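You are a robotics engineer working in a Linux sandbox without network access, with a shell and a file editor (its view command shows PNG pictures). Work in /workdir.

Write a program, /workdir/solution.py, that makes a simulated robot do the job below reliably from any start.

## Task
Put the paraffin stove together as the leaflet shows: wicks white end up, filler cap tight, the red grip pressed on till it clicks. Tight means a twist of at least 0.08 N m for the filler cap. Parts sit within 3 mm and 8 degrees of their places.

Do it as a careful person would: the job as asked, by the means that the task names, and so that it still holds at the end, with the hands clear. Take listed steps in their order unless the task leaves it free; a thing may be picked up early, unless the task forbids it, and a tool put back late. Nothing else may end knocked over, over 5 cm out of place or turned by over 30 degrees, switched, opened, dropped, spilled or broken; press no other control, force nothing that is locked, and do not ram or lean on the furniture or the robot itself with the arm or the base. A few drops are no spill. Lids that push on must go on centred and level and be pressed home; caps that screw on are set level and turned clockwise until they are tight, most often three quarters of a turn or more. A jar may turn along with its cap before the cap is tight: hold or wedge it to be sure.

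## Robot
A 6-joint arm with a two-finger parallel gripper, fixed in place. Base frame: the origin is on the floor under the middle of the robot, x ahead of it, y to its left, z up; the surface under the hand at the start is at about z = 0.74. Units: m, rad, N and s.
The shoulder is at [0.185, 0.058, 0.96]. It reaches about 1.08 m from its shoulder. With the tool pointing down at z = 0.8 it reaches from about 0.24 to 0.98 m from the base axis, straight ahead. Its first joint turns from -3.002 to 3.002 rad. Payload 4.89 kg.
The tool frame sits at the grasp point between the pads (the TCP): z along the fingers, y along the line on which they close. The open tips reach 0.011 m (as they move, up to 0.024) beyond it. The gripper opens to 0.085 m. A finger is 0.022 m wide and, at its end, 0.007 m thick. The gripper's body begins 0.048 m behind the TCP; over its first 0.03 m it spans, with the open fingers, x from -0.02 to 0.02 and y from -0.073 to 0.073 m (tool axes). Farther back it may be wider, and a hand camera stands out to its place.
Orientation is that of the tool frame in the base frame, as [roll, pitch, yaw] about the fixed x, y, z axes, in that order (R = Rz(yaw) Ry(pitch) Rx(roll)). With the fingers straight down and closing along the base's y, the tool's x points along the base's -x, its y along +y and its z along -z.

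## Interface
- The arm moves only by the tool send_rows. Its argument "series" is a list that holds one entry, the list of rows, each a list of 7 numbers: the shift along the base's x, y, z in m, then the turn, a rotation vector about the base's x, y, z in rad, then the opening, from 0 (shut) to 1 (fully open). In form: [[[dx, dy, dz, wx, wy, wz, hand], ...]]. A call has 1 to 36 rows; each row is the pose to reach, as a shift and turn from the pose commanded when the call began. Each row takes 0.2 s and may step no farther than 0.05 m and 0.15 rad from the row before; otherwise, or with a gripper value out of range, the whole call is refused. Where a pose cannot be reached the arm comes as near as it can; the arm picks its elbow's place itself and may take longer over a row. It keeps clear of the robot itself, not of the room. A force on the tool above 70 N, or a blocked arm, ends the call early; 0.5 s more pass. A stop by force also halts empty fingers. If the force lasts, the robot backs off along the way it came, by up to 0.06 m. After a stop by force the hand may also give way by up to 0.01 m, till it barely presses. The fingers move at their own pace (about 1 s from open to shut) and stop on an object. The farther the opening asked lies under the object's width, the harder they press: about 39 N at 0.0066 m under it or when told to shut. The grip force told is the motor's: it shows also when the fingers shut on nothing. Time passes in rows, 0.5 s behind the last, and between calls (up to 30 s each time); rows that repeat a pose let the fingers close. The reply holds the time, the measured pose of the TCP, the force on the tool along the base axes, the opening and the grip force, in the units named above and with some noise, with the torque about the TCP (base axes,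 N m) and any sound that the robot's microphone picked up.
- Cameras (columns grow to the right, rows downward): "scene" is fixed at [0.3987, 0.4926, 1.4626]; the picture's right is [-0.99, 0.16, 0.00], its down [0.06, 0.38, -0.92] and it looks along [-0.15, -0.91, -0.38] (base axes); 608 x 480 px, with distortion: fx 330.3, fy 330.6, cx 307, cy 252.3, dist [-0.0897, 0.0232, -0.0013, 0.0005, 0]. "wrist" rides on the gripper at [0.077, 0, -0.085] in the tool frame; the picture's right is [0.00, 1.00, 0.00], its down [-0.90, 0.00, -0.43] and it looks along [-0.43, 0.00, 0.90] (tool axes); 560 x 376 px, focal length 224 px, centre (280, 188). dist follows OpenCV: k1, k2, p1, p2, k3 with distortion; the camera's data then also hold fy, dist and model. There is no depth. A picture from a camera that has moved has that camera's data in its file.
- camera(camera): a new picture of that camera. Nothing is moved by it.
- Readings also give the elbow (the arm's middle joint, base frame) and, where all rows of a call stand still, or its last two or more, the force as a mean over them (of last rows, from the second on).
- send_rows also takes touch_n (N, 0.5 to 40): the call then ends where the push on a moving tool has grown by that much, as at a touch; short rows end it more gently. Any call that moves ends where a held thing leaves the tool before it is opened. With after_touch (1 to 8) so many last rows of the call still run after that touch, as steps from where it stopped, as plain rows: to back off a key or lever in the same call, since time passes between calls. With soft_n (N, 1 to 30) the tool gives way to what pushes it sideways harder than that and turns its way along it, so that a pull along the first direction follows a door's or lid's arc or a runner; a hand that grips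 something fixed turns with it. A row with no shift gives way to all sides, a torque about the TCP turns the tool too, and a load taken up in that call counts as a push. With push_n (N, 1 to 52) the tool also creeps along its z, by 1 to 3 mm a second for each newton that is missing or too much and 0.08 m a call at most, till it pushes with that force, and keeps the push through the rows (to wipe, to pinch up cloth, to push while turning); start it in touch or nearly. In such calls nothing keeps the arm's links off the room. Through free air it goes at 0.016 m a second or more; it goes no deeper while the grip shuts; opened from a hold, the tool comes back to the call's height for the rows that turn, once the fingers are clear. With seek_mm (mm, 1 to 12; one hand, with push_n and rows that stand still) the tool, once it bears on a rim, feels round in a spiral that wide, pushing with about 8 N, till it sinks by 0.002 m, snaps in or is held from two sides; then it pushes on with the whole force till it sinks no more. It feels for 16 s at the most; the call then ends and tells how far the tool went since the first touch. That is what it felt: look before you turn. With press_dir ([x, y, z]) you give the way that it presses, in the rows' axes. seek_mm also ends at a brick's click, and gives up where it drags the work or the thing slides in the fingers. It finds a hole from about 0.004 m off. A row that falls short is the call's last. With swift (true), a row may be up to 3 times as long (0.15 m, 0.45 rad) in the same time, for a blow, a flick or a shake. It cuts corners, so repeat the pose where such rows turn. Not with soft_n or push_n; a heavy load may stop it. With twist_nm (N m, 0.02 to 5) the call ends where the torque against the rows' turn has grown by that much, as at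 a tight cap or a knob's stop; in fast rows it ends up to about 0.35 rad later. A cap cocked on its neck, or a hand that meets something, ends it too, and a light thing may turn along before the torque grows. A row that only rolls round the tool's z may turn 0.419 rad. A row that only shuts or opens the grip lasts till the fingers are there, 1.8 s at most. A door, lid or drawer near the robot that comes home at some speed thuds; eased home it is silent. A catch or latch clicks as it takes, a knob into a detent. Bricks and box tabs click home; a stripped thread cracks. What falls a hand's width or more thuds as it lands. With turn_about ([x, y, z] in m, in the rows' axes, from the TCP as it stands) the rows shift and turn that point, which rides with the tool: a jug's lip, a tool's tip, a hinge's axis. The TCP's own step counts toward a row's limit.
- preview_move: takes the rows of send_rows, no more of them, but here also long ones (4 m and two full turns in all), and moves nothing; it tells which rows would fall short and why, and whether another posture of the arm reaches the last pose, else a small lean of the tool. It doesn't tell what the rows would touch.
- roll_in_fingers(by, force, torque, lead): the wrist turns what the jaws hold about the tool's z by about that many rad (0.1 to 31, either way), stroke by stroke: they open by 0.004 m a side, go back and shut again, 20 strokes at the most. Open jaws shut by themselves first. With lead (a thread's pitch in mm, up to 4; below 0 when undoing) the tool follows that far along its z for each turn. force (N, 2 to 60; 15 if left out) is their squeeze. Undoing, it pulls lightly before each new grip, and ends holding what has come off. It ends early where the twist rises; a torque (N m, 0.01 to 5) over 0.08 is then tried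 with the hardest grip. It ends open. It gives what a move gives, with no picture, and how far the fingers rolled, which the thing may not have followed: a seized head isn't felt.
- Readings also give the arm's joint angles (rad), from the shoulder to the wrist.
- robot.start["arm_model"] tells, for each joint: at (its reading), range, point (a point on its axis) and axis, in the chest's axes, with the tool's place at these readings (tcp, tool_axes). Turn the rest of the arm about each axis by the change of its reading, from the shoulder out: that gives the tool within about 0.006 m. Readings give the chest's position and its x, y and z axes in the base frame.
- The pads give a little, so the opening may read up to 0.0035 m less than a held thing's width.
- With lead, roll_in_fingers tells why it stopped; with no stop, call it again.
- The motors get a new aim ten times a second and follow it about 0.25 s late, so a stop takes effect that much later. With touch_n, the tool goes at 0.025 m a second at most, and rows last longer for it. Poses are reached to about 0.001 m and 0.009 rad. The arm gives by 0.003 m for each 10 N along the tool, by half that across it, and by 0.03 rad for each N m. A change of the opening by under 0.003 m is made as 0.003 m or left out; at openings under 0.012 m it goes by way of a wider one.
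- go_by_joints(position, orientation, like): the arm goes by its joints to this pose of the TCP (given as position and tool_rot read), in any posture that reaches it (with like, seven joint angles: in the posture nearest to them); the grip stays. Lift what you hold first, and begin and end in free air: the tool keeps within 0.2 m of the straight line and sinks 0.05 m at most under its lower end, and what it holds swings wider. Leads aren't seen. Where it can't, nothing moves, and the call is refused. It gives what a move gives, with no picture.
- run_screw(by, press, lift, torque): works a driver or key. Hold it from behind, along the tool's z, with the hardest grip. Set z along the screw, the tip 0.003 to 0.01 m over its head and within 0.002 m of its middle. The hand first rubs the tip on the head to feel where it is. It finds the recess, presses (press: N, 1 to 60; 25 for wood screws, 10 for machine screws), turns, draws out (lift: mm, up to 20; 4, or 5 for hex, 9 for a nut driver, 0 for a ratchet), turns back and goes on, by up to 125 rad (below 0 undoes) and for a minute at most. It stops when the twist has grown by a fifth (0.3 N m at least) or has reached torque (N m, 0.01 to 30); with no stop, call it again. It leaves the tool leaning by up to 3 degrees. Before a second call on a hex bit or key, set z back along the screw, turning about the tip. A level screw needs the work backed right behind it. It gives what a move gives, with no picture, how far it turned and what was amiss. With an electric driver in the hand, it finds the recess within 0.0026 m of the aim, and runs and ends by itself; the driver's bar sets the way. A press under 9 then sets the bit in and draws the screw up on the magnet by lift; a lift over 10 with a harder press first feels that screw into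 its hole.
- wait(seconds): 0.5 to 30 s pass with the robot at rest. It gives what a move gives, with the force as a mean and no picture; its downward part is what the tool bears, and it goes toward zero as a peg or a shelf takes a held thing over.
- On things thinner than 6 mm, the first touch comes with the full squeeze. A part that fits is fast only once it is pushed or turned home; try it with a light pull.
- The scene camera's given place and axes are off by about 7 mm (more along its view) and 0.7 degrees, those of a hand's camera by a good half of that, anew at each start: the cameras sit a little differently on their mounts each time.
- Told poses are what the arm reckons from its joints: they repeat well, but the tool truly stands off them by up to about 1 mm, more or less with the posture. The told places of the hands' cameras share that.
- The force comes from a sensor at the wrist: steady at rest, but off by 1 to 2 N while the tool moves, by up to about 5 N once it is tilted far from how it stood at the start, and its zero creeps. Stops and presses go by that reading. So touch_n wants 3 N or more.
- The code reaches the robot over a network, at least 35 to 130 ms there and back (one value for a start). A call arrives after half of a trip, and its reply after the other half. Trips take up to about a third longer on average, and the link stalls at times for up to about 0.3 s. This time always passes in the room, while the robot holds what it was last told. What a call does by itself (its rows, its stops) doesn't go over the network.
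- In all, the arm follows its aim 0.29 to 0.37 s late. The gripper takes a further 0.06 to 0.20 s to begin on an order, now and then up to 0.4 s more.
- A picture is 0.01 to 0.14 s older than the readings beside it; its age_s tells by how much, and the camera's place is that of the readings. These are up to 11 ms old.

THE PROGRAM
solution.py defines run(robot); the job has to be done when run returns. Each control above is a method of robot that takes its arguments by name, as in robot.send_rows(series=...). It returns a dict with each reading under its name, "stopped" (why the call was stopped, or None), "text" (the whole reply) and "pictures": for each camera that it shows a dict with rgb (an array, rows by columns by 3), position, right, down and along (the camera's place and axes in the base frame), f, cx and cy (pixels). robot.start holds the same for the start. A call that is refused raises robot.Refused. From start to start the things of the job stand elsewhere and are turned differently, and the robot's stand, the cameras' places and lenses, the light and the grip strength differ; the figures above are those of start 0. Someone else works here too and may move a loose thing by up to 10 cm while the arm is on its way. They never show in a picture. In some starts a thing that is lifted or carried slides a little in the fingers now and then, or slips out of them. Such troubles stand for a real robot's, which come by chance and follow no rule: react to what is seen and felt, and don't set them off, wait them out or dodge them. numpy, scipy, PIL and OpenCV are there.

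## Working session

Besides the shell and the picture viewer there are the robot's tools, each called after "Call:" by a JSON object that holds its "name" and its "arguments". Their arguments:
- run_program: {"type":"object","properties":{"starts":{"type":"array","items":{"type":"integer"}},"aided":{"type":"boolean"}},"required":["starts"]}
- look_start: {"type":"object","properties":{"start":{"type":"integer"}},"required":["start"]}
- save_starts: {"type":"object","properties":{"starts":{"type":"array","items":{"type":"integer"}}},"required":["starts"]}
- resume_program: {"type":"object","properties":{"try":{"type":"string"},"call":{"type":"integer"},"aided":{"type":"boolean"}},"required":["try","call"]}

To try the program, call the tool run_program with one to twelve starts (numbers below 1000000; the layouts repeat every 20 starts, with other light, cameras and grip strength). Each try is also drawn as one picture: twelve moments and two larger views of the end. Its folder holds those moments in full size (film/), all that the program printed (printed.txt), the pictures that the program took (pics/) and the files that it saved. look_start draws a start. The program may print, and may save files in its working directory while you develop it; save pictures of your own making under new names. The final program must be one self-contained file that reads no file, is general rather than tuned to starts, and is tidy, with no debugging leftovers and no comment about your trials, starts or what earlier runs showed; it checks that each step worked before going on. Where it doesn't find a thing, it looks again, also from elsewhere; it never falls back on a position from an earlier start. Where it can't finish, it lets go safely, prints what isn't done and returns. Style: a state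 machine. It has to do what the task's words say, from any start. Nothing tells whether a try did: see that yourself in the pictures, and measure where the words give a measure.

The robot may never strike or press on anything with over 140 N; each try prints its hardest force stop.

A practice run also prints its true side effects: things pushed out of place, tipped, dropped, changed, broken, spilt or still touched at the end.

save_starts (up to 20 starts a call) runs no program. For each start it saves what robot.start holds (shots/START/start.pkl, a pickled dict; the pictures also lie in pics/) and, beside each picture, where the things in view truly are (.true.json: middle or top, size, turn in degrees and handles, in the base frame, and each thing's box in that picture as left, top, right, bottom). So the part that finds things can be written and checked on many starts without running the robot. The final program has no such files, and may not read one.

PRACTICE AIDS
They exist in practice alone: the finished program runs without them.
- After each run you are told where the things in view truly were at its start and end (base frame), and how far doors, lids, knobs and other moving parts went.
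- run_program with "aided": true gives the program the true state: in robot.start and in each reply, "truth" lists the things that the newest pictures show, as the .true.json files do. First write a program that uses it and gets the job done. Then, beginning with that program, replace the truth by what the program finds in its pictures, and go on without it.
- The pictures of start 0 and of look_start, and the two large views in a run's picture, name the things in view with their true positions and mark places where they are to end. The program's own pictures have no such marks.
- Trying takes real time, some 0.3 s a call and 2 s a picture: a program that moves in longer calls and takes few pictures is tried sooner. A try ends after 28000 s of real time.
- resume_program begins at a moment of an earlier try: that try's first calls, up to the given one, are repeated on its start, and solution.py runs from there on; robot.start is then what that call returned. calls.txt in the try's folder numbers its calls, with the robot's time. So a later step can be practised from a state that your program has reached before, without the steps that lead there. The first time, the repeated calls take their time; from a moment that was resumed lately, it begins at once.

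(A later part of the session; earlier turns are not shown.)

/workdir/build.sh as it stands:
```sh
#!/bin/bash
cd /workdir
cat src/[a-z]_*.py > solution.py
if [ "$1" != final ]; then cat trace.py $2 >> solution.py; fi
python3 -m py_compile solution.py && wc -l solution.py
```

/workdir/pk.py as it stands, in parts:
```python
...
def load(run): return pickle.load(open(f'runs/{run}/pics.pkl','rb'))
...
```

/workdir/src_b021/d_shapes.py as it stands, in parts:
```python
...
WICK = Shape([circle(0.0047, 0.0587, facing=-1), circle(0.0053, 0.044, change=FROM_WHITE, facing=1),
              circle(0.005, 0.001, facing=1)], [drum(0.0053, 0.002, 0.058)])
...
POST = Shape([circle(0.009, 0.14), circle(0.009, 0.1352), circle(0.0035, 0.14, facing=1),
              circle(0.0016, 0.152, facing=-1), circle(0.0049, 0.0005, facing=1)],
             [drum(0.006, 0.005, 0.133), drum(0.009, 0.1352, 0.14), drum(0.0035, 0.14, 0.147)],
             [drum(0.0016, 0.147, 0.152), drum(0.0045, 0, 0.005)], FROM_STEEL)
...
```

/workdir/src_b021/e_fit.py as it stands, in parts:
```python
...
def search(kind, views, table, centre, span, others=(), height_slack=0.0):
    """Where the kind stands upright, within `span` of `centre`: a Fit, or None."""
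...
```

View /workdir/v/a.png

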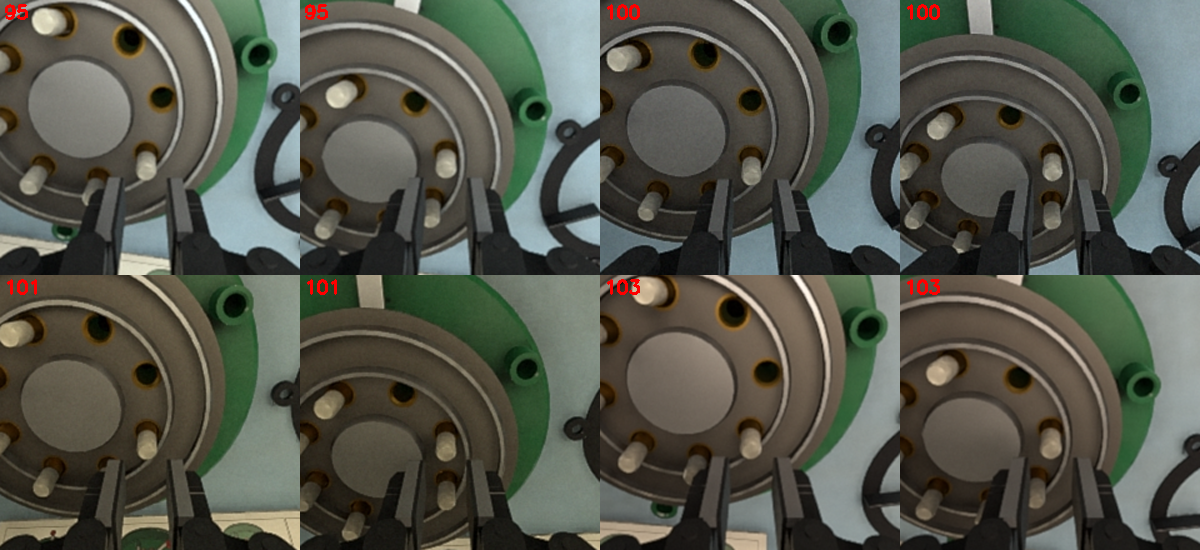

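Call:
{"name": "run_program", "arguments": {"starts": [104,105,106,107,108,109,110,111,112,113,114,115], "aided": false}}

```text
start 104: the program ran to its end; ended at 710 s after 337 calls; force stops 0; side effects: none; picture: runs/022_start104/film.png
truly, at the start (base frame, m): stove wick middle [0.677, -0.076, 0.77], turned -135.0 degrees; stove wick middle [0.655, -0.097, 0.77], turned -135.0 degrees; stove wick middle [0.634, -0.118, 0.77], turned -135.0 degrees; stove wick middle [0.613, -0.139, 0.77], turned -135.0 degrees; stove wick middle [0.653, -0.052, 0.77], turned -135.0 degrees; stove wick middle [0.631, -0.073, 0.77], turned -135.0 degrees; stove wick middle [0.61, -0.094, 0.77], turned -135.0 degrees; stove wick middle [0.589, -0.115, 0.77], turned -135.0 degrees; small pierced sleeve middle [0.375, -0.482, 0.777], turned -142.0 degrees; large pierced sleeve middle [0.316, -0.738, 0.78], turned -139.0 degrees; heat shield middle [0.462, -0.635, 0.789], turned -134.0 degrees; flame spreader middle [0.238, -0.456, 0.753], turned -77.0 degrees; stove post middle [0.781, -0.017, 0.816], turned -135.0 degrees; stove post middle [0.806, -0.042, 0.816], turned -135.0 degrees; stove post middle [0.832, -0.068, 0.816], turned -135.0 degrees; pot ring middle [0.84, -0.28, 0.75], turned -135.0 degrees
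truly, at the end (base frame, m): stove wick middle [0.572, -0.33, 0.824], turned 165.0 degrees; small pierced sleeve middle [0.555, -0.372, 0.867], turned -111.0 degrees; large pierced sleeve middle [0.556, -0.371, 0.87], turned -109.0 degrees; heat shield middle [0.555, -0.372, 0.879], turned -119.0 degrees; flame spreader middle [0.556, -0.372, 0.911], turned -33.0 degrees; stove post middle [0.456, -0.398, 0.871], turned -120.0 degrees; stove post middle [0.582, -0.272, 0.871], turned 135.0 degrees; pot ring middle [0.563, -0.379, 0.945], turned -134.0 degrees; filler cap middle [0.52, -0.504, 0.805], turned -73.0 degrees; lever grip middle [0.46, -0.276, 0.82], turned -13.0 degrees; stove tank middle [0.54, -0.368, 0.788], turned -135.0 degrees
the small sleeve is not where it was
The stove is put together.

start 105: the program ran to its end; ended at 1988 s after 847 calls; force stops 0; side effects: none; picture: runs/022_start105/film.png
truly, at the start (base frame, m): stove wick middle [0.712, -0.323, 0.77], turned -135.0 degrees; stove wick middle [0.691, -0.344, 0.77], turned -135.0 degrees; stove wick middle [0.67, -0.366, 0.77], turned -135.0 degrees; stove wick middle [0.648, -0.387, 0.77], turned -135.0 degrees; stove wick middle [0.688, -0.299, 0.77], turned -135.0 degrees; stove wick middle [0.667, -0.32, 0.77], turned -135.0 degrees; stove wick middle [0.646, -0.342, 0.77], turned -135.0 degrees; stove wick middle [0.624, -0.363, 0.77], turned -135.0 degrees; small pierced sleeve middle [0.414, -0.739, 0.777], turned -157.0 degrees; large pierced sleeve middle [0.318, -0.969, 0.78], turned 114.0 degrees; heat shield middle [0.488, -0.883, 0.789], turned -137.0 degrees; flame spreader middle [0.247, -0.825, 0.753], turned 125.0 degrees; stove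 post middle [0.816, -0.264, 0.816], turned -135.0 degrees; stove post middle [0.841, -0.29, 0.816], turned -135.0 degrees; stove post middle [0.867, -0.315, 0.816], turned -135.0 degrees; pot ring middle [0.836, -0.498, 0.75], turned -149.0 degrees
truly, at the end (base frame, m): stove wick middle [0.607, -0.577, 0.824], turned 150.0 degrees; small pierced sleeve middle [0.59, -0.618, 0.867], turned -143.0 degrees; large pierced sleeve middle [0.59, -0.618, 0.87], turned 128.0 degrees; heat shield middle [0.59, -0.617, 0.879], turned -64.0 degrees; flame spreader middle [0.59, -0.619, 0.911], turned 155.0 degrees; stove post middle [0.49, -0.644, 0.871], turned -108.0 degrees; stove post middle [0.617, -0.519, 0.871], turned 143.0 degrees; pot ring middle [0.597, -0.625, 0.945], turned -135.0 degrees; filler cap middle [0.554, -0.75, 0.805], turned -142.0 degrees; lever grip middle [0.495, -0.522, 0.82], turned 125.0 degrees; stove tank middle [0.574, -0.615, 0.788], turned -135.0 degrees
carry: stopped in row 4: the held thing left the tool; the commanded pose is now the measured one
the small sleeve is not where it was
carry: stopped in row 12: the held thing left the tool; the commanded pose is now the measured one
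insert: the pot ring doesn't go into its seat
insert: the pot ring doesn't go into its seat
insert: the pot ring doesn't go into its seat
the post doesn't show in its place
The stove is put together.

start 106: the program ran to its end; ended at 852 s after 364 calls; force stops 0; side effects: none; picture: runs/022_start106/film.png
truly, at the start (base frame, m): stove wick middle [0.818, -0.146, 0.77], turned -135.0 degrees; stove wick middle [0.797, -0.168, 0.77], turned -135.0 degrees; stove wick middle [0.776, -0.189, 0.77], turned -135.0 degrees; stove wick middle [0.754, -0.21, 0.77], turned -135.0 degrees; stove wick middle [0.794, -0.122, 0.77], turned -135.0 degrees; stove wick middle [0.773, -0.144, 0.77], turned -135.0 degrees; stove wick middle [0.752, -0.165, 0.77], turned -135.0 degrees; stove wick middle [0.73, -0.186, 0.77], turned -135.0 degrees; small pierced sleeve middle [0.495, -0.527, 0.777], turned 40.0 degrees; large pierced sleeve middle [0.352, -0.78, 0.78], turned 46.0 degrees; heat shield middle [0.588, -0.691, 0.789], turned -138.0 degrees; flame spreader middle [0.352, -0.608, 0.753], turned 144.0 degrees; stove post middle [0.922, -0.088, 0.816], turned -135.0 degrees; stove post middle [0.948, -0.113, 0.816], turned -135.0 degrees; stove post middle [0.973, -0.139, 0.816], turned -135.0 degrees; pot ring middle [0.89, -0.264, 0.75], turned -128.0 degrees
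truly, at the end (base frame, m): stove wick middle [0.714, -0.401, 0.824], turned 165.0 degrees; small pierced sleeve middle [0.696, -0.442, 0.867], turned 55.0 degrees; large pierced sleeve middle [0.697, -0.442, 0.87], turned 75.0 degrees; heat shield middle [0.697, -0.442, 0.879], turned -126.0 degrees; flame spreader middle [0.697, -0.442, 0.911], turned 175.0 degrees; stove post middle [0.597, -0.468, 0.871], turned -120.0 degrees; stove post middle [0.723, -0.343, 0.871], turned 135.0 degrees; pot ring middle [0.704, -0.449, 0.945], turned -135.0 degrees; lever grip middle [0.601, -0.346, 0.82], turned -33.0 degrees; stove tank middle [0.681, -0.439, 0.788], turned -135.0 degrees; stove leaflet middle [0.866, -0.701, 0.873], turned -135.0 degrees
carry: stopped in row 5: the held thing left the tool; the commanded pose is now the measured one
carry: stopped in row 5: the held thing left the tool; the commanded pose is now the measured one
The stove is put together.

start 107: the program ran to its end; ended at 690 s after 307 calls; force stops 0; side effects: none; picture: runs/022_start107/film.png
truly, at the start (base frame, m): stove wick middle [0.677, -0.217, 0.77], turned -135.0 degrees; stove wick middle [0.655, -0.238, 0.77], turned -135.0 degrees; stove wick middle [0.634, -0.26, 0.77], turned -135.0 degrees; stove wick middle [0.613, -0.281, 0.77], turned -135.0 degrees; stove wick middle [0.653, -0.193, 0.77], turned -135.0 degrees; stove wick middle [0.631, -0.214, 0.77], turned -135.0 degrees; stove wick middle [0.61, -0.235, 0.77], turned -135.0 degrees; stove wick middle [0.589, -0.257, 0.77], turned -135.0 degrees; small pierced sleeve middle [0.402, -0.685, 0.777], turned -125.0 degrees; large pierced sleeve middle [0.176, -0.778, 0.78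], turned -40.0 degrees; heat shield middle [0.464, -0.898, 0.789], turned -155.0 degrees; flame spreader middle [0.24, -0.651, 0.753], turned -141.0 degrees; stove post middle [0.781, -0.158, 0.816], turned -135.0 degrees; stove post middle [0.806, -0.184, 0.816], turned -135.0 degrees; stove post middle [0.832, -0.209, 0.816], turned -135.0 degrees; pot ring middle [0.773, -0.351, 0.75], turned -130.0 degrees
truly, at the end (base frame, m): stove wick middle [0.572, -0.471, 0.824], turned 150.0 degrees; small pierced sleeve middle [0.555, -0.513, 0.867], turned -110.0 degrees; large pierced sleeve middle [0.555, -0.514, 0.87], turned -11.0 degrees; heat shield middle [0.555, -0.513, 0.879], turned -96.0 degrees; flame spreader middle [0.555, -0.513, 0.911], turned -111.0 degrees; stove post middle [0.456, -0.54, 0.871], turned -105.0 degrees; stove post middle [0.582, -0.413, 0.871], turned 135.0 degrees; pot ring middle [0.562, -0.52, 0.945], turned -135.0 degrees; filler cap middle [0.52, -0.645, 0.805], turned -87.0 degrees; lever grip middle [0.46, -0.417, 0.82], turned -98.0 degrees; stove tank middle [0.54, -0.51, 0.788], turned -135.0 degrees
The stove is put together.

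start 108: the program ran to its end; ended at 859 s after 374 calls; force stops 0; side effects: none; picture: runs/022_start108/film.png
truly, at the start (base frame, m): stove wick middle [0.712, -0.253, 0.77], turned -135.0 degrees; stove wick middle [0.691, -0.274, 0.77], turned -135.0 degrees; stove wick middle [0.67, -0.295, 0.77], turned -135.0 degrees; stove wick middle [0.648, -0.316, 0.77], turned -135.0 degrees; stove wick middle [0.688, -0.229, 0.77], turned -135.0 degrees; stove wick middle [0.667, -0.25, 0.77], turned -135.0 degrees; stove wick middle [0.646, -0.271, 0.77], turned -135.0 degrees; stove wick middle [0.624, -0.292, 0.77], turned -135.0 degrees; small pierced sleeve middle [0.199, -0.773, 0.777], turned 167.0 degrees; large pierced sleeve middle [0.312, -0.966, 0.78], turned 20.0 degrees; heat shield middle [0.498, -0.803, 0.789], turned -134.0 degrees; flame spreader middle [0.301, -0.667, 0.753], turned -117.0 degrees; stove post middle [0.816, -0.194, 0.816], turned -135.0 degrees; stove post middle [0.841, -0.219, 0.816], turned -135.0 degrees; stove post middle [0.867, -0.245, 0.816], turned -135.0 degrees; pot ring middle [0.834, -0.403, 0.75], turned -140.0 degrees
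truly, at the end (base frame, m): stove wick middle [0.608, -0.507, 0.824], turned 150.0 degrees; small pierced sleeve middle [0.59, -0.549, 0.867], turned -163.0 degrees; large pierced sleeve middle [0.591, -0.548, 0.87], turned 35.0 degrees; heat shield middle [0.59, -0.549, 0.879], turned -134.0 degrees; flame spreader middle [0.591, -0.549, 0.911], turned -87.0 degrees; stove post middle [0.491, -0.575, 0.871], turned -105.0 degrees; stove post middle [0.617, -0.449, 0.871], turned 135.0 degrees; pot ring middle [0.598, -0.556, 0.945], turned -135.0 degrees; filler cap middle [0.555, -0.681, 0.805], turned 168.0 degrees; lever grip middle [0.495, -0.453, 0.82], turned -102.0 degrees; stove tank middle [0.575, -0.545, 0.788], turned -135.0 degrees
lift: the wick has left the fingers
carry: stopped in row 7: the held thing left the tool; the commanded pose is now the measured one
The stove is put together.

start 109: the program ran to its end; ended at 681 s after 319 calls; force stops 0; side effects: none; picture: runs/022_start109/film.png
truly, at the start (base frame, m): stove wick middle [0.641, -0.182, 0.77], turned -135.0 degrees; stove wick middle [0.62, -0.203, 0.77], turned -135.0 degrees; stove wick middle [0.599, -0.224, 0.77], turned -135.0 degrees; stove wick middle [0.578, -0.245, 0.77], turned -135.0 degrees; stove wick middle [0.617, -0.158, 0.77], turned -135.0 degrees; stove wick middle [0.596, -0.179, 0.77], turned -135.0 degrees; stove wick middle [0.575, -0.2, 0.77], turned -135.0 degrees; stove wick middle [0.554, -0.221, 0.77], turned -135.0 degrees; small pierced sleeve middle [0.332, -0.614, 0.777], turned 18.0 degrees; large pierced sleeve middle [0.253, -0.832, 0.78], turned -128.0 degrees; heat shield middle [0.429, -0.727, 0.789],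 turned -131.0 degrees; flame spreader middle [0.24, -0.532, 0.753], turned 14.0 degrees; stove post middle [0.745, -0.123, 0.816], turned -135.0 degrees; stove post middle [0.771, -0.148, 0.816], turned -135.0 degrees; stove post middle [0.796, -0.174, 0.816], turned -135.0 degrees; pot ring middle [0.736, -0.344, 0.75], turned -127.0 degrees
truly, at the end (base frame, m): stove wick middle [0.479, -0.46, 0.824], turned 165.0 degrees; stove wick middle [0.538, -0.436, 0.824], turned 150.0 degrees; stove wick middle [0.561, -0.495, 0.824], turned 150.0 degrees; small pierced sleeve middle [0.52, -0.478, 0.867], turned 33.0 degrees; large pierced sleeve middle [0.52, -0.478, 0.87], turned -113.0 degrees; heat shield middle [0.52, -0.477, 0.879], turned -115.0 degrees; flame spreader middle [0.52, -0.477, 0.911], turned 44.0 degrees; stove post middle [0.421, -0.504, 0.871], turned -108.0 degrees; stove post middle [0.547, -0.378, 0.871], turned 135.0 degrees; stove post middle [0.592, -0.551, 0.871], turned -165.0 degrees; pot ring middle [0.527, -0.485, 0.945], turned -135.0 degrees; filler cap middle [0.484, -0.61, 0.805], turned 41.0 degrees; lever grip middle [0.425, -0.381, 0.82], turned -70.0 degrees; stove tank middle [0.505, -0.474, 0.788], turned -135.0 degrees
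The stove is put together.

start 110: the program ran to its end; ended at 671 s after 317 calls; force stops 0; side effects: none; picture: runs/022_start110/film.png
truly, at the start (base frame, m): stove wick middle [0.712, -0.111, 0.77], turned -135.0 degrees; stove wick middle [0.691, -0.132, 0.77], turned -135.0 degrees; stove wick middle [0.67, -0.154, 0.77], turned -135.0 degrees; stove wick middle [0.648, -0.175, 0.77], turned -135.0 degrees; stove wick middle [0.688, -0.087, 0.77], turned -135.0 degrees; stove wick middle [0.667, -0.108, 0.77], turned -135.0 degrees; stove wick middle [0.646, -0.13, 0.77], turned -135.0 degrees; stove wick middle [0.624, -0.151, 0.77], turned -135.0 degrees; small pierced sleeve middle [0.695, -0.554, 0.777], turned 116.0 degrees; large pierced sleeve middle [0.23, -0.667, 0.78], turned 35.0 degrees; heat shield middle [0.482, -0.666, 0.789], turned -135.0 degrees; flame spreader middle [0.293, -0.462, 0.753], turned -168.0 degrees; stove post middle [0.816, -0.052, 0.816], turned -135.0 degrees; stove post middle [0.841, -0.078, 0.816], turned -135.0 degrees; stove post middle [0.867, -0.103, 0.816], turned -135.0 degrees; pot ring middle [0.859, -0.315, 0.75], turned -50.0 degrees
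truly, at the end (base frame, m): stove wick middle [0.573, -0.365, 0.824], turned -150.0 degrees; stove wick middle [0.607, -0.365, 0.824], turned 165.0 degrees; stove wick middle [0.632, -0.424, 0.824], turned 165.0 degrees; small pierced sleeve middle [0.59, -0.407, 0.867], turned 131.0 degrees; large pierced sleeve middle [0.59, -0.407, 0.87], turned 64.0 degrees; heat shield middle [0.59, -0.407, 0.879], turned -120.0 degrees; flame spreader middle [0.59, -0.407, 0.911], turned -137.0 degrees; stove post middle [0.491, -0.433, 0.871], turned -120.0 degrees; stove post middle [0.617, -0.307, 0.871], turned 135.0 degrees; stove post middle [0.663, -0.479, 0.871], turned -165.0 degrees; pot ring middle [0.594, -0.397, 0.945], turned -15.0 degrees; filler cap middle [0.554, -0.539, 0.805], turned 70.0 degrees; lever grip middle [0.495, -0.311, 0.82], turned -164.0 degrees; stove tank middle [0.575, -0.404, 0.788], turned -135.0 degrees
The stove is put together.

start 111: the program ran to its end; ended at 920 s after 419 calls; force stops 0; side effects: none; picture: runs/022_start111/film.png
truly, at the start (base frame, m): stove wick middle [0.783, -0.111, 0.77], turned -135.0 degrees; stove wick middle [0.762, -0.132, 0.77], turned -135.0 degrees; stove wick middle [0.74, -0.153, 0.77], turned -135.0 degrees; stove wick middle [0.719, -0.175, 0.77], turned -135.0 degrees; stove wick middle [0.759, -0.087, 0.77], turned -135.0 degrees; stove wick middle [0.738, -0.108, 0.77], turned -135.0 degrees; stove wick middle [0.716, -0.129, 0.77], turned -135.0 degrees; stove wick middle [0.695, -0.151, 0.77], turned -135.0 degrees; small pierced sleeve middle [0.527, -0.561, 0.777], turned -131.0 degrees; large pierced sleeve middle [0.255, -0.712, 0.78], turned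 135.0 degrees; heat shield middle [0.597, -0.74, 0.789], turned -133.0 degrees; flame spreader middle [0.422, -0.507, 0.753], turned 127.0 degrees; stove post middle [0.887, -0.052, 0.816], turned -135.0 degrees; stove post middle [0.912, -0.078, 0.816], turned -135.0 degrees; stove post middle [0.938, -0.103, 0.816], turned -135.0 degrees; pot ring middle [0.899, -0.285, 0.75], turned -123.0 degrees
truly, at the end (base frame, m): stove wick middle [0.644, -0.365, 0.824], turned -165.0 degrees; stove wick middle [0.678, -0.365, 0.824], turned 165.0 degrees; small pierced sleeve middle [0.661, -0.406, 0.867], turned -116.0 degrees; large pierced sleeve middle [0.661, -0.407, 0.87], turned 179.0 degrees; heat shield middle [0.661, -0.406, 0.879], turned -102.0 degrees; flame spreader middle [0.661, -0.407, 0.911], turned 159.0 degrees; stove post middle [0.562, -0.433, 0.871], turned -111.0 degrees; stove post middle [0.688, -0.307, 0.871], turned 135.0 degrees; stove post middle [0.734, -0.479, 0.871], turned -165.0 degrees; pot ring middle [0.669, -0.414, 0.945], turned -135.0 degrees; filler cap middle [0.625, -0.539, 0.805], turned -20.0 degrees; lever grip middle [0.566, -0.311, 0.82], turned -123.0 degrees; stove tank middle [0.646, -0.403, 0.788], turned -135.0 degrees
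carry: stopped in row 9: the held thing left the tool; the commanded pose is now the measured one
The stove is put together.

start 112: the program ran to its end; ended at 683 s after 337 calls; force stops 0; side effects: none; picture: runs/022_start112/film.png
truly, at the start (base frame, m): stove wick middle [0.818, -0.146, 0.77], turned -135.0 degrees; stove wick middle [0.797, -0.168, 0.77], turned -135.0 degrees; stove wick middle [0.776, -0.189, 0.77], turned -135.0 degrees; stove wick middle [0.754, -0.21, 0.77], turned -135.0 degrees; stove wick middle [0.794, -0.122, 0.77], turned -135.0 degrees; stove wick middle [0.773, -0.144, 0.77], turned -135.0 degrees; stove wick middle [0.752, -0.165, 0.77], turned -135.0 degrees; stove wick middle [0.73, -0.186, 0.77], turned -135.0 degrees; small pierced sleeve middle [0.448, -0.462, 0.777], turned 125.0 degrees; large pierced sleeve middle [0.37, -0.78, 0.78], turned -56.0 degrees; heat shield middle [0.599, -0.691, 0.789], turned -126.0 degrees; flame spreader middle [0.408, -0.587, 0.753], turned -153.0 degrees; stove post middle [0.922, -0.088, 0.816], turned -135.0 degrees; stove post middle [0.948, -0.113, 0.816], turned -135.0 degrees; stove post middle [0.973, -0.139, 0.816], turned -135.0 degrees; pot ring middle [0.95, -0.333, 0.75], turned -146.0 degrees
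truly, at the end (base frame, m): stove wick middle [0.714, -0.4, 0.824], turned 165.0 degrees; small pierced sleeve middle [0.696, -0.442, 0.867], turned 139.0 degrees; large pierced sleeve middle [0.697, -0.442, 0.87], turned -11.0 degrees; heat shield middle [0.697, -0.441, 0.879], turned -97.0 degrees; flame spreader middle [0.696, -0.442, 0.911], turned -123.0 degrees; stove post middle [0.597, -0.468, 0.871], turned -120.0 degrees; stove post middle [0.723, -0.342, 0.871], turned 135.0 degrees; stove post middle [0.769, -0.514, 0.871], turned -150.0 degrees; pot ring middle [0.703, -0.449, 0.945], turned -135.0 degrees; filler cap middle [0.661, -0.574, 0.805], turned 134.0 degrees; lever grip middle [0.601, -0.346, 0.82], turned -154.0 degrees; stove tank middle [0.681, -0.439, 0.788], turned -135.0 degrees
The stove is put together.

start 113: the program ran to its end; ended at 663 s after 300 calls; force stops 0; side effects: none; picture: runs/022_start113/film.png
truly, at the start (base frame, m): stove wick middle [0.712, -0.252, 0.77], turned -135.0 degrees; stove wick middle [0.691, -0.274, 0.77], turned -135.0 degrees; stove wick middle [0.67, -0.295, 0.77], turned -135.0 degrees; stove wick middle [0.648, -0.316, 0.77], turned -135.0 degrees; stove wick middle [0.688, -0.228, 0.77], turned -135.0 degrees; stove wick middle [0.667, -0.25, 0.77], turned -135.0 degrees; stove wick middle [0.646, -0.271, 0.77], turned -135.0 degrees; stove wick middle [0.624, -0.292, 0.77], turned -135.0 degrees; small pierced sleeve middle [0.42, -0.645, 0.777], turned -142.0 degrees; large pierced sleeve middle [0.217, -0.846, 0.78], turned 24.0 degrees; heat shield middle [0.487, -0.81, 0.789], turned -132.0 degrees; flame spreader middle [0.273, -0.66, 0.753], turned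 -121.0 degrees; stove post middle [0.816, -0.194, 0.816], turned -135.0 degrees; stove post middle [0.841, -0.219, 0.816], turned -135.0 degrees; stove post middle [0.867, -0.245, 0.816], turned -135.0 degrees; pot ring middle [0.814, -0.416, 0.75], turned -145.0 degrees
truly, at the end (base frame, m): stove wick middle [0.608, -0.507, 0.824], turned 150.0 degrees; small pierced sleeve middle [0.59, -0.548, 0.867], turned -127.0 degrees; large pierced sleeve middle [0.59, -0.549, 0.87], turned 53.0 degrees; heat shield middle [0.59, -0.549, 0.879], turned -131.0 degrees; flame spreader middle [0.59, -0.548, 0.911], turned -91.0 degrees; stove post middle [0.491, -0.575, 0.871], turned -105.0 degrees; stove post middle [0.617, -0.448, 0.871], turned 133.0 degrees; pot ring middle [0.597, -0.556, 0.945], turned -135.0 degrees; filler cap middle [0.555, -0.68, 0.805], turned 74.0 degrees; lever grip middle [0.495, -0.452, 0.82], turned 90.0 degrees; stove tank middle [0.575, -0.545, 0.788], turned -135.0 degrees
The stove is put together.

start 114: the program ran to its end; ended at 695 s after 318 calls; force stops 0; side effects: none; picture: runs/022_start114/film.png
truly, at the start (base frame, m): stove wick middle [0.641, -0.252, 0.77], turned -135.0 degrees; stove wick middle [0.62, -0.274, 0.77], turned -135.0 degrees; stove wick middle [0.599, -0.295, 0.77], turned -135.0 degrees; stove wick middle [0.578, -0.316, 0.77], turned -135.0 degrees; stove wick middle [0.617, -0.228, 0.77], turned -135.0 degrees; stove wick middle [0.596, -0.25, 0.77], turned -135.0 degrees; stove wick middle [0.575, -0.271, 0.77], turned -135.0 degrees; stove wick middle [0.554, -0.292, 0.77], turned -135.0 degrees; small pierced sleeve middle [0.319, -0.612, 0.777], turned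 -141.0 degrees; large pierced sleeve middle [0.253, -0.947, 0.78], turned 58.0 degrees; heat shield middle [0.409, -0.817, 0.789], turned -136.0 degrees; flame spreader middle [0.207, -0.679, 0.753], turned -123.0 degrees; stove post middle [0.745, -0.194, 0.816], turned -135.0 degrees; stove post middle [0.771, -0.219, 0.816], turned -135.0 degrees; stove post middle [0.796, -0.245, 0.816], turned -135.0 degrees; pot ring middle [0.796, -0.452, 0.75], turned 133.0 degrees
truly, at the end (base frame, m): stove wick middle [0.537, -0.59, 0.824], turned -150.0 degrees; stove wick middle [0.478, -0.531, 0.824], turned 165.0 degrees; stove wick middle [0.537, -0.507, 0.824], turned 150.0 degrees; small pierced sleeve middle [0.52, -0.548, 0.867], turned -126.0 degrees; large pierced sleeve middle [0.519, -0.548, 0.87], turned 44.0 degrees; heat shield middle [0.52, -0.548, 0.879], turned -121.0 degrees; flame spreader middle [0.52, -0.549, 0.911], turned -93.0 degrees; stove post middle [0.42, -0.574, 0.871], turned -105.0 degrees; stove post middle [0.546, -0.448, 0.871], turned 135.0 degrees; stove post middle [0.592, -0.621, 0.871], turned -165.0 degrees; pot ring middle [0.509, -0.551, 0.945], turned 105.0 degrees; filler cap middle [0.484, -0.68, 0.805], turned -156.0 degrees; lever grip middle [0.424, -0.452, 0.82], turned -136.0 degrees; stove tank middle [0.504, -0.545, 0.788], turned -135.0 degrees
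The stove is put together.

start 115: the program ran to its end; ended at 676 s after 305 calls; force stops 0; side effects: none; picture: runs/022_start115/film.png
truly, at the start (base frame, m): stove wick middle [0.712, -0.111, 0.77], turned -135.0 degrees; stove wick middle [0.691, -0.132, 0.77], turned -135.0 degrees; stove wick middle [0.67, -0.154, 0.77], turned -135.0 degrees; stove wick middle [0.648, -0.175, 0.77], turned -135.0 degrees; stove wick middle [0.688, -0.087, 0.77], turned -135.0 degrees; stove wick middle [0.667, -0.108, 0.77], turned -135.0 degrees; stove wick middle [0.646, -0.13, 0.77], turned -135.0 degrees; stove wick middle [0.624, -0.151, 0.77], turned -135.0 degrees; small pierced sleeve middle [0.439, -0.548, 0.777], turned 117.0 degrees; large pierced sleeve middle [0.295, -0.763, 0.78], turned -87.0 degrees; heat shield middle [0.535, -0.72, 0.789], turned -139.0 degrees; flame spreader middle [0.245, -0.593, 0.753], turned 116.0 degrees; stove post middle [0.816, -0.052, 0.816], turned -135.0 degrees; stove post middle [0.841, -0.078, 0.816], turned -135.0 degrees; stove post middle [0.867, -0.103, 0.816], turned -135.0 degrees; pot ring middle [0.787, -0.251, 0.75], turned -130.0 degrees
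truly, at the end (base frame, m): stove wick middle [0.608, -0.366, 0.824], turned 165.0 degrees; small pierced sleeve middle [0.59, -0.407, 0.867], turned 147.0 degrees; large pierced sleeve middle [0.59, -0.408, 0.87], turned -42.0 degrees; heat shield middle [0.59, -0.408, 0.879], turned -124.0 degrees; flame spreader middle [0.591, -0.407, 0.911], turned 161.0 degrees; stove post middle [0.491, -0.433, 0.871], turned -120.0 degrees; stove post middle [0.617, -0.307, 0.871], turned 135.0 degrees; pot ring middle [0.598, -0.414, 0.945], turned -135.0 degrees; lever grip middle [0.495, -0.311, 0.82], turned 5.0 degrees; stove tank middle [0.575, -0.404, 0.788], turned -135.0 degrees
The stove is put together.
```

```bash
cd /workdir && cat src/[a-z]_*.py | cmp - solution.py && echo "solution.py is the final build"; python3 - <<'E'
import glob,json,numpy as np
d='runs/022_start105'
fs=sorted(glob.glob(d+'/pics/*_wrist.png'),key=lambda f:int(f.split('/')[-1].split('_')[0]))
cams=[l.split() for l in open(d+'/calls.txt') if l.strip().endswith('camera')]
cams=[['0','0']]+cams[1:]
print(len(fs),len(cams))
print(' | '.join('%d t%.0f z%.0f'%(k,float(cams[k][1]),1000*json.load(open(f[:-3]+'json'))['position'][2]) for k,f in enumerate(fs) if k>55))
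E
```

```text
solution.py is the final build
206 206
56 t510 z941 | 57 t513 z941 | 58 t524 z1032 | 59 t528 z991 | 60 t534 z1022 | 61 t539 z899 | 62 t551 z1055 | 63 t561 z1052 | 64 t566 z923 | 65 t578 z1074 | 66 t586 z980 | 67 t594 z1009 | 68 t599 z971 | 69 t610 z1123 | 70 t617 z1027 | 71 t624 z1056 | 72 t630 z1007 | 73 t646 z1152 | 74 t649 z1152 | 75 t653 z1152 | 76 t658 z1152 | 77 t666 z1152 | 78 t695 z955 | 79 t698 z954 | 80 t701 z968 | 81 t705 z955 | 82 t708 z954 | 83 t755 z1009 | 84 t763 z875 | 85 t768 z888 | 86 t815 z978 | 87 t820 z1008 | 88 t834 z1158 | 89 t846 z1023 | 90 t856 z1057 | 91 t861 z1025 | 92 t875 z1183 | 93 t884 z1065 | 94 t894 z1074 | 95 t899 z894 | 96 t911 z1089 | 97 t916 z1060 | 98 t1002 z993 | 99 t1004 z993 | 100 t1007 z1003 | 101 t1012 z993 | 102 t1014 z993 | 103 t1035 z895 | 104 t1048 z1090 | 105 t1056 z1061 | 106 t1148 z994 | 107 t1151 z993 | 108 t1154 z1003 | 109 t1158 z993 | 110 t1161 z993 | 111 t1183 z895 | 112 t1195 z1091 | 113 t1200 z1062 | 114 t1292 z993 | 115 t1294 z992 | 116 t1297 z1003 | 117 t1302 z993 | 118 t1305 z993 | 119 t1324 z1114 | 120 t1327 z1115 | 121 t1332 z1076 | 122 t1335 z1077 | 123 t1338 z1076 | 124 t1343 z1077 | 125 t1346 z1077 | 126 t1366 z1172 | 127 t1370 z1172 | 128 t1374 z1172 | 129 t1378 z1172 | 130 t1386 z1172 | 131 t1409 z1123 | 132 t1411 z1180 | 133 t1414 z1123 | 134 t1418 z1124 | 135 t1421 z1171 | 136 t1443 z1174 | 137 t1446 z1181 | 138 t1448 z1175 | 139 t1453 z1175 | 140 t1455 z1175 | 141 t1477 z1157 | 142 t1480 z1182 | 143 t1482 z1157 | 144 t1487 z1158 | 145 t1489 z1181 | 146 t1512 z1172 | 147 t1514 z1172 | 148 t1518 z1172 | 149 t1523 z1172 | 150 t1531 z1172 | 151 t1556 z1077 | 152 t1559 z1182 | 153 t1562 z1077 | 154 t1567 z1077 | 155 t1569 z1182 | 156 t1593 z1002 | 157 t1596 z1164 | 158 t1600 z1034 | 159 t1605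 z1003 | 160 t1608 z1181 | 161 t1631 z1074 | 162 t1634 z1182 | 163 t1637 z1073 | 164 t1642 z1052 | 165 t1645 z1179 | 166 t1670 z1171 | 167 t1673 z1172 | 168 t1677 z1171 | 169 t1681 z1172 | 170 t1689 z1172 | 171 t1712 z1073 | 172 t1715 z1181 | 173 t1719 z960 | 174 t1724 z1022 | 175 t1727 z1182 | 176 t1750 z1073 | 177 t1752 z1181 | 178 t1756 z966 | 179 t1761 z1054 | 180 t1764 z1181 | 181 t1788 z1074 | 182 t1791 z1182 | 183 t1795 z959 | 184 t1800 z998 | 185 t1804 z1181 | 186 t1827 z1171 | 187 t1830 z1171 | 188 t1834 z1172 | 189 t1839 z1171 | 190 t1847 z1172 | 191 t1869 z952 | 192 t1872 z1035 | 193 t1875 z970 | 194 t1880 z952 | 195 t1883 z968 | 196 t1907 z1115 | 197 t1910 z1114 | 198 t1931 z1142 | 199 t1940 z1008 | 200 t1951 z1096 | 201 t1959 z894 | 202 t1971 z1088 | 203 t1982 z1083 | 204 t1985 z1114 | 205 t1988 z1114
```

View /workdir/runs/022_start105/film.png

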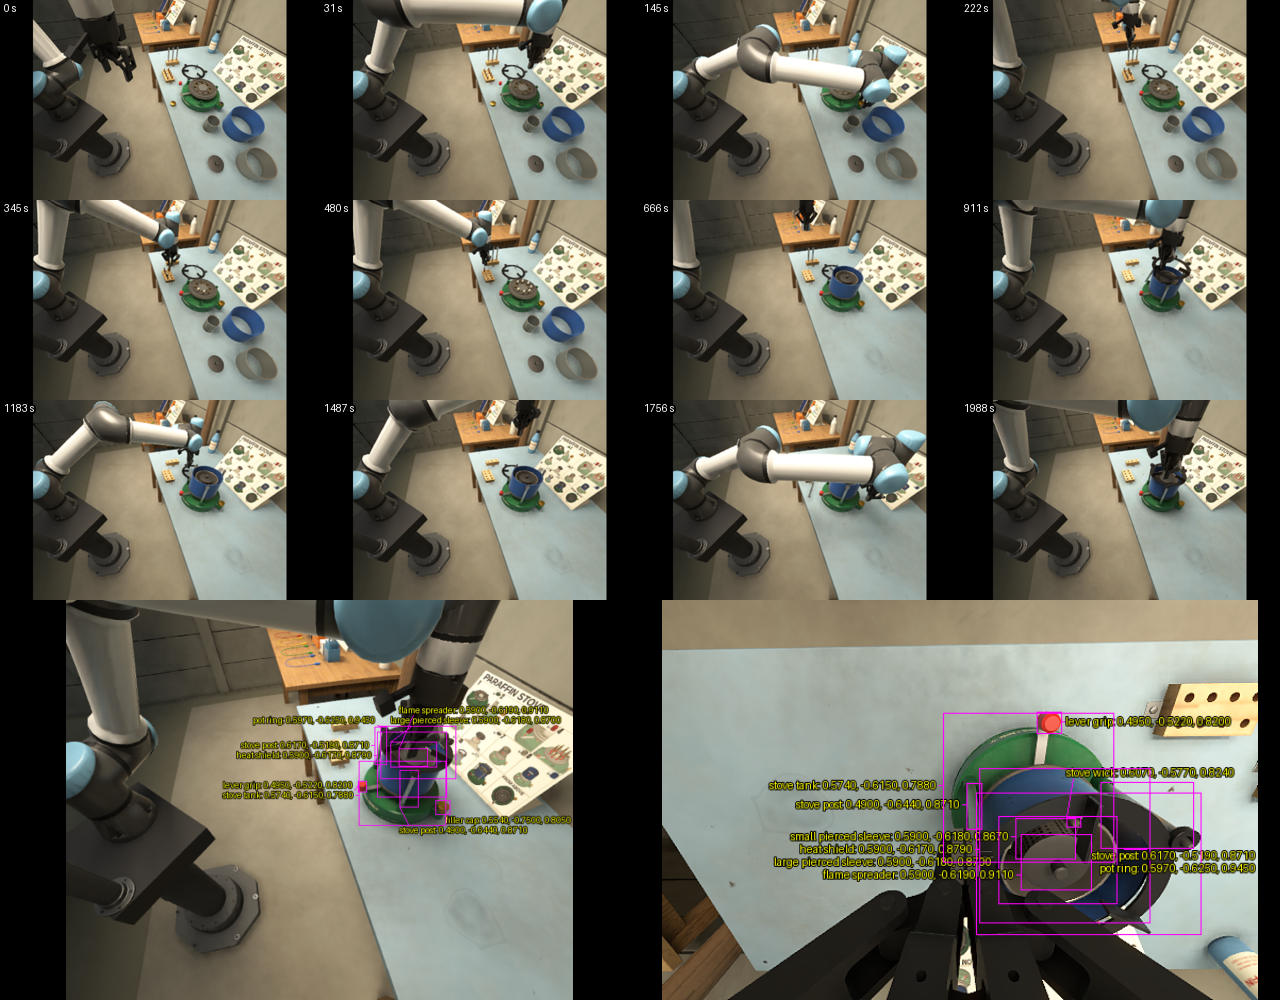

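```bash
cd /workdir && cat > mp.py <<'E'
import sys,glob,cv2,numpy as np
d='runs/'+sys.argv[1];fs=sorted(glob.glob(d+'/pics/*_wrist.png'),key=lambda f:int(f.split('/')[-1].split('_')[0]));X=[]
for k in map(int,sys.argv[2].split(',')):
    im=cv2.resize(cv2.imread(fs[k]),(448,301),interpolation=cv2.INTER_AREA);cv2.putText(im,str(k),(4,18),0,.6,(0,0,255),2);X.append(im)
X+=[X[0]*0]*(-len(X)%3);cv2.imwrite('v/a.png',np.vstack([np.hstack(X[i:i+3]) for i in range(0,len(X),3)]))
E
python3 mp.py 022_start105 89,90,93,94,96,97,119,120,126,191,197,200
```

```text
(no output)
```

View /workdir/v/a.png

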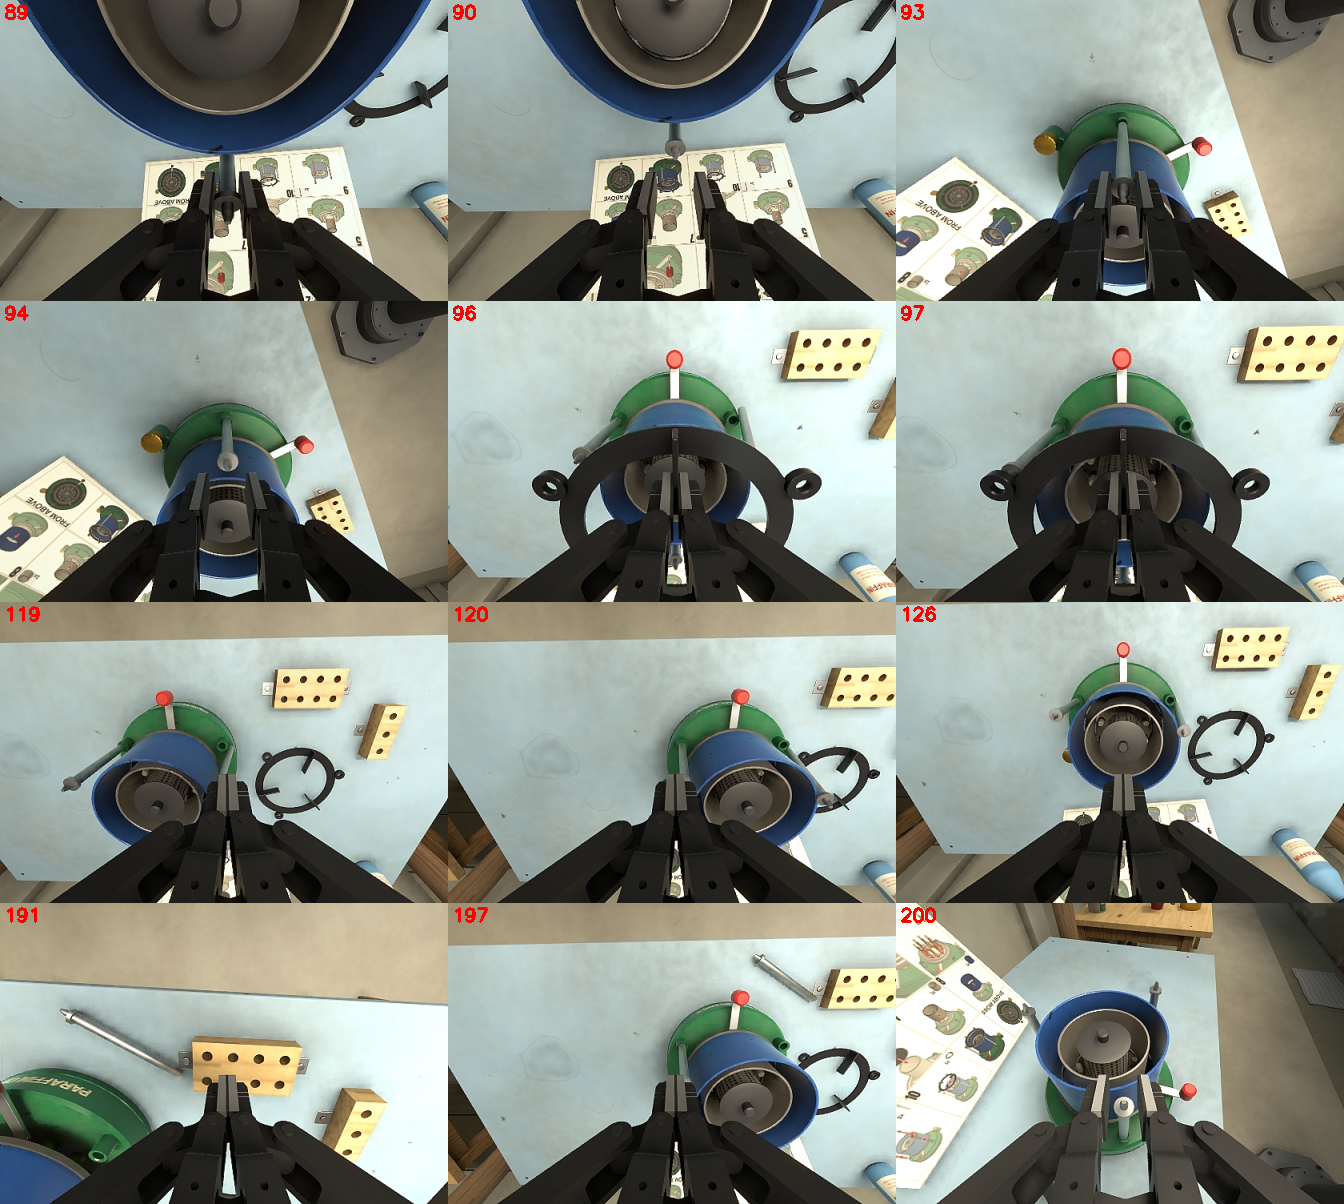

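```bash
cd /workdir && python3 mp.py 022_start105 79,83,84,85,86,87; awk '$2>750 && $2<822' runs/022_start105/calls.txt | awk '{printf "%s:%s%s ", $1,$2,substr($4,1,1)}'; ./build.sh dev
```

```text
310:755.1s 311:755.1c 312:763.0s 313:763.1c 314:764.4s 315:765.5s 316:767.2s 317:768.4s 318:768.4c 319:769.7s 320:770.8s 321:771.9s 322:772.9s 323:774.0s 324:775.7s 325:776.8s 326:777.9s 327:779.6s 328:780.7s 329:781.8s 330:783.4s 331:784.6s 332:785.7s 333:786.8s 334:787.8s 335:789.5s 336:790.6s 337:791.7s 338:792.8s 339:793.9s 340:795.6s 341:796.7s 342:797.8s 343:798.9s 344:800.6s 345:801.7s 346:802.8s 347:804.5s 348:805.6s 349:806.6s 350:809.6s 351:810.7s 352:814.6s 353:814.6c 354:819.5s 355:819.5c 356:821.1s 2096 solution.py
```

View /workdir/v/a.png

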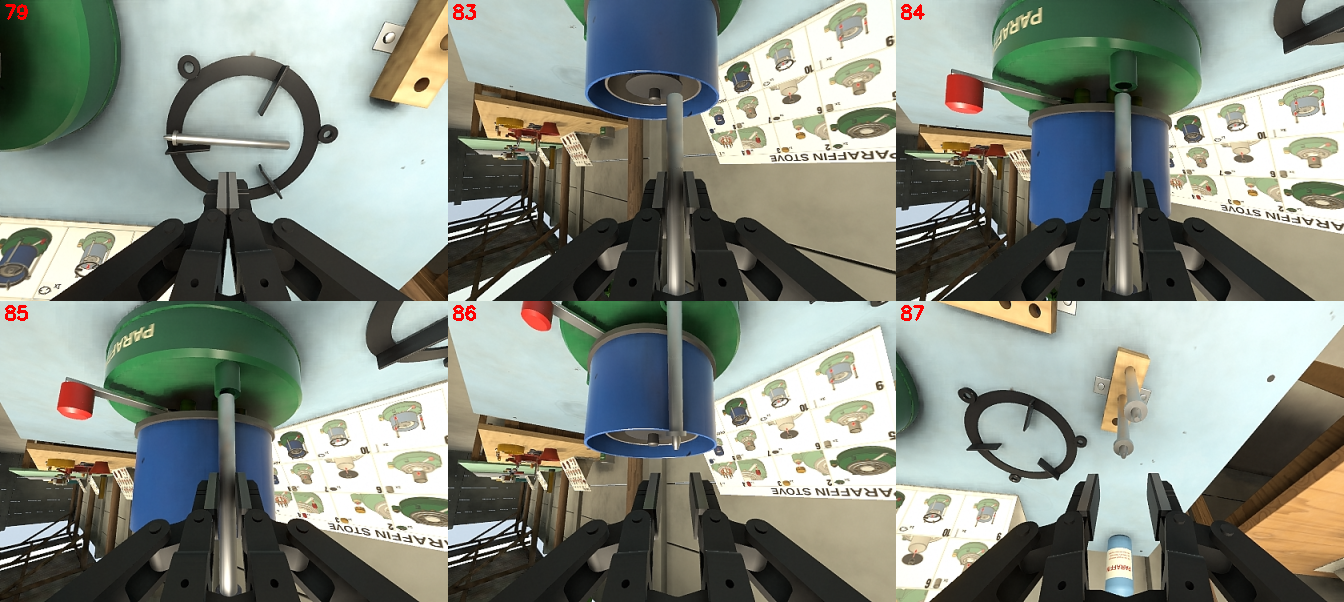

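Call:
{"name": "run_program", "arguments": {"starts": [105], "aided": true}}

```text
start 105: the program ran to its end; ended at 659 s after 305 calls; force stops 0; side effects: none; picture: runs/023_start105/film.png
truly, at the start (base frame, m): stove wick middle [0.712, -0.323, 0.77], turned -135.0 degrees; stove wick middle [0.691, -0.344, 0.77], turned -135.0 degrees; stove wick middle [0.67, -0.366, 0.77], turned -135.0 degrees; stove wick middle [0.648, -0.387, 0.77], turned -135.0 degrees; stove wick middle [0.688, -0.299, 0.77], turned -135.0 degrees; stove wick middle [0.667, -0.32, 0.77], turned -135.0 degrees; stove wick middle [0.646, -0.342, 0.77], turned -135.0 degrees; stove wick middle [0.624, -0.363, 0.77], turned -135.0 degrees; small pierced sleeve middle [0.414, -0.739, 0.777], turned -157.0 degrees; large pierced sleeve middle [0.318, -0.969, 0.78], turned 114.0 degrees; heat shield middle [0.488, -0.883, 0.789], turned -137.0 degrees; flame spreader middle [0.247, -0.825, 0.753], turned 125.0 degrees; stove post middle [0.816, -0.264, 0.816], turned -135.0 degrees; stove post middle [0.841, -0.29, 0.816], turned -135.0 degrees; stove post middle [0.867, -0.315, 0.816], turned -135.0 degrees; pot ring middle [0.836, -0.498, 0.75], turned -149.0 degrees
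truly, at the end (base frame, m): stove wick middle [0.608, -0.577, 0.824], turned 150.0 degrees; small pierced sleeve middle [0.59, -0.619, 0.867], turned -142.0 degrees; large pierced sleeve middle [0.591, -0.619, 0.87], turned 143.0 degrees; heat shield middle [0.59, -0.619, 0.879], turned 178.0 degrees; flame spreader middle [0.59, -0.62, 0.911], turned 153.0 degrees; stove post middle [0.491, -0.645, 0.871], turned -105.0 degrees; stove post middle [0.617, -0.519, 0.871], turned 135.0 degrees; pot ring middle [0.598, -0.626, 0.945], turned -135.0 degrees; filler cap middle [0.555, -0.751, 0.805], turned -145.0 degrees; lever grip middle [0.495, -0.524, 0.82], turned 125.0 degrees; stove tank middle [0.575, -0.616, 0.788], turned -135.0 degrees
the small sleeve is not where it was
The stove is put together.
```

```bash
cd /workdir && cat > pst.py <<'E'
import glob,sys,re
for f in sorted(glob.glob('runs/%s*/trace.txt'%sys.argv[1])):
    L=open(f).read().splitlines();plan=None;out=None
    for l in L:
        if 'PLAN' in l: plan=l
        if l[:1].isalpha():
            st=l.split()[0]
            if st=='aim' and re.search(sys.argv[2],l) and 'rescue' in plan: out=[f[5:16],re.sub(r'.*direct |tcp ','',plan)];touch=0
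            elif out and st not in('insert','release','check'): print(*out,'T%d'%touch,'->',st);out=None
        if out:
            if 'held sup' in l: out.append('|'+re.sub(r' +held sup| moved.*\] tilt|true ','',l).strip())
            if 'TOUCH' in l: touch+=1
            if 'above seat' in l and st=='insert': out.append('AS'+l.split()[2])
            if 'fit POST' in l or 'fit WICK' in l: out.append('chk'+l.split()[3])
E
python3 pst.py '01[345]' post | cut -c1-260
```

```text
013_start61 slant 51 lean 60 [-18.4 0.0 94.8] |0.70 59 0.009 ([0.3 -0.6 -0.1] t1) |0.66 59 0.003 ([0.8 -0.2 -0.4] t0) AS0.4 chk0.55 T1 -> approach
013_start63 slant 41 lean 50 [21.5 0.0 117.6] |0.68 59 0.019 ([-1.5 -0.3 -1.0] t1) |0.68 59 0.008 ([-0.4 0.8 -1.9] t1) AS1.7 chk0.77 T1 -> approach
013_start64 slant 39 lean 50 [19.6 0.0 79.9] |0.69 70 0.004 ([0.9 1.0 -0.7] t0) |0.77 69 0.003 ([0.5 0.7 -1.7] t0) AS1.8 chk0.74 T1 -> approach
015_start81 slant 52 lean 50 [-17.3 0.0 78.0] |0.54 26 0.015 ([-0.2 -0.1 0.6] t1) |0.74 25 0.014 ([-0.9 -0.4 0.5] t0) AS0.2 chk0.58 T1 -> approach
015_start83 slant 51 lean 60 [18.4 0.0 74.8] |0.80 73 0.006 ([1.6 0.3 -0.7] t0) |0.72 73 0.005 ([0.9 0.3 -1.4] t0) AS1.0 chk0.62 T1 -> approach
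015_start85 slant 29 lean 60 [-21.0 0.0 56.3] |0.57 24 0.008 ([0.1 -0.2 0.5] t1) |0.64 24 0.006 ([0.6 -0.7 0.5] t1) AS-0.7 chk0.51 T1 -> approach
015_start86 slant 39 lean 50 [-19.6 0.0 79.9] |0.58 24 0.015 ([0.6 0.1 -0.7] t0) |0.50 24 0.004 ([0.6 -0.6 -0.8] t1) |0.53 24 0.007 ([0.4 -1.0 0.4] t1) AS-0.2 chk0.53 T5 -> approach
015_start88 slant 39 lean 50 [19.6 0.0 79.9] |0.61 69 0.011 ([1.5 0.1 -1.6] t0) |0.60 69 0.004 ([1.1 0.9 -0.7] t0) AS1.4 chk0.69 T1 -> approach
015_start89 slant 27 lean 60 [22.5 0.0 53.7] |0.61 68 0.006 ([0.2 0.1 -0.0] t0) |0.64 66 0.005 ([0.5 0.7 -0.1] t0) T1 -> recover
015_start90 slant 39 lean 50 [19.6 0.0 79.9] |0.67 70 0.008 ([-0.3 -1.1 -0.5] t0) |0.71 69 0.005 ([-0.2 -1.7 -0.7] t0) AS1.4 chk0.71 T1 -> approach
```

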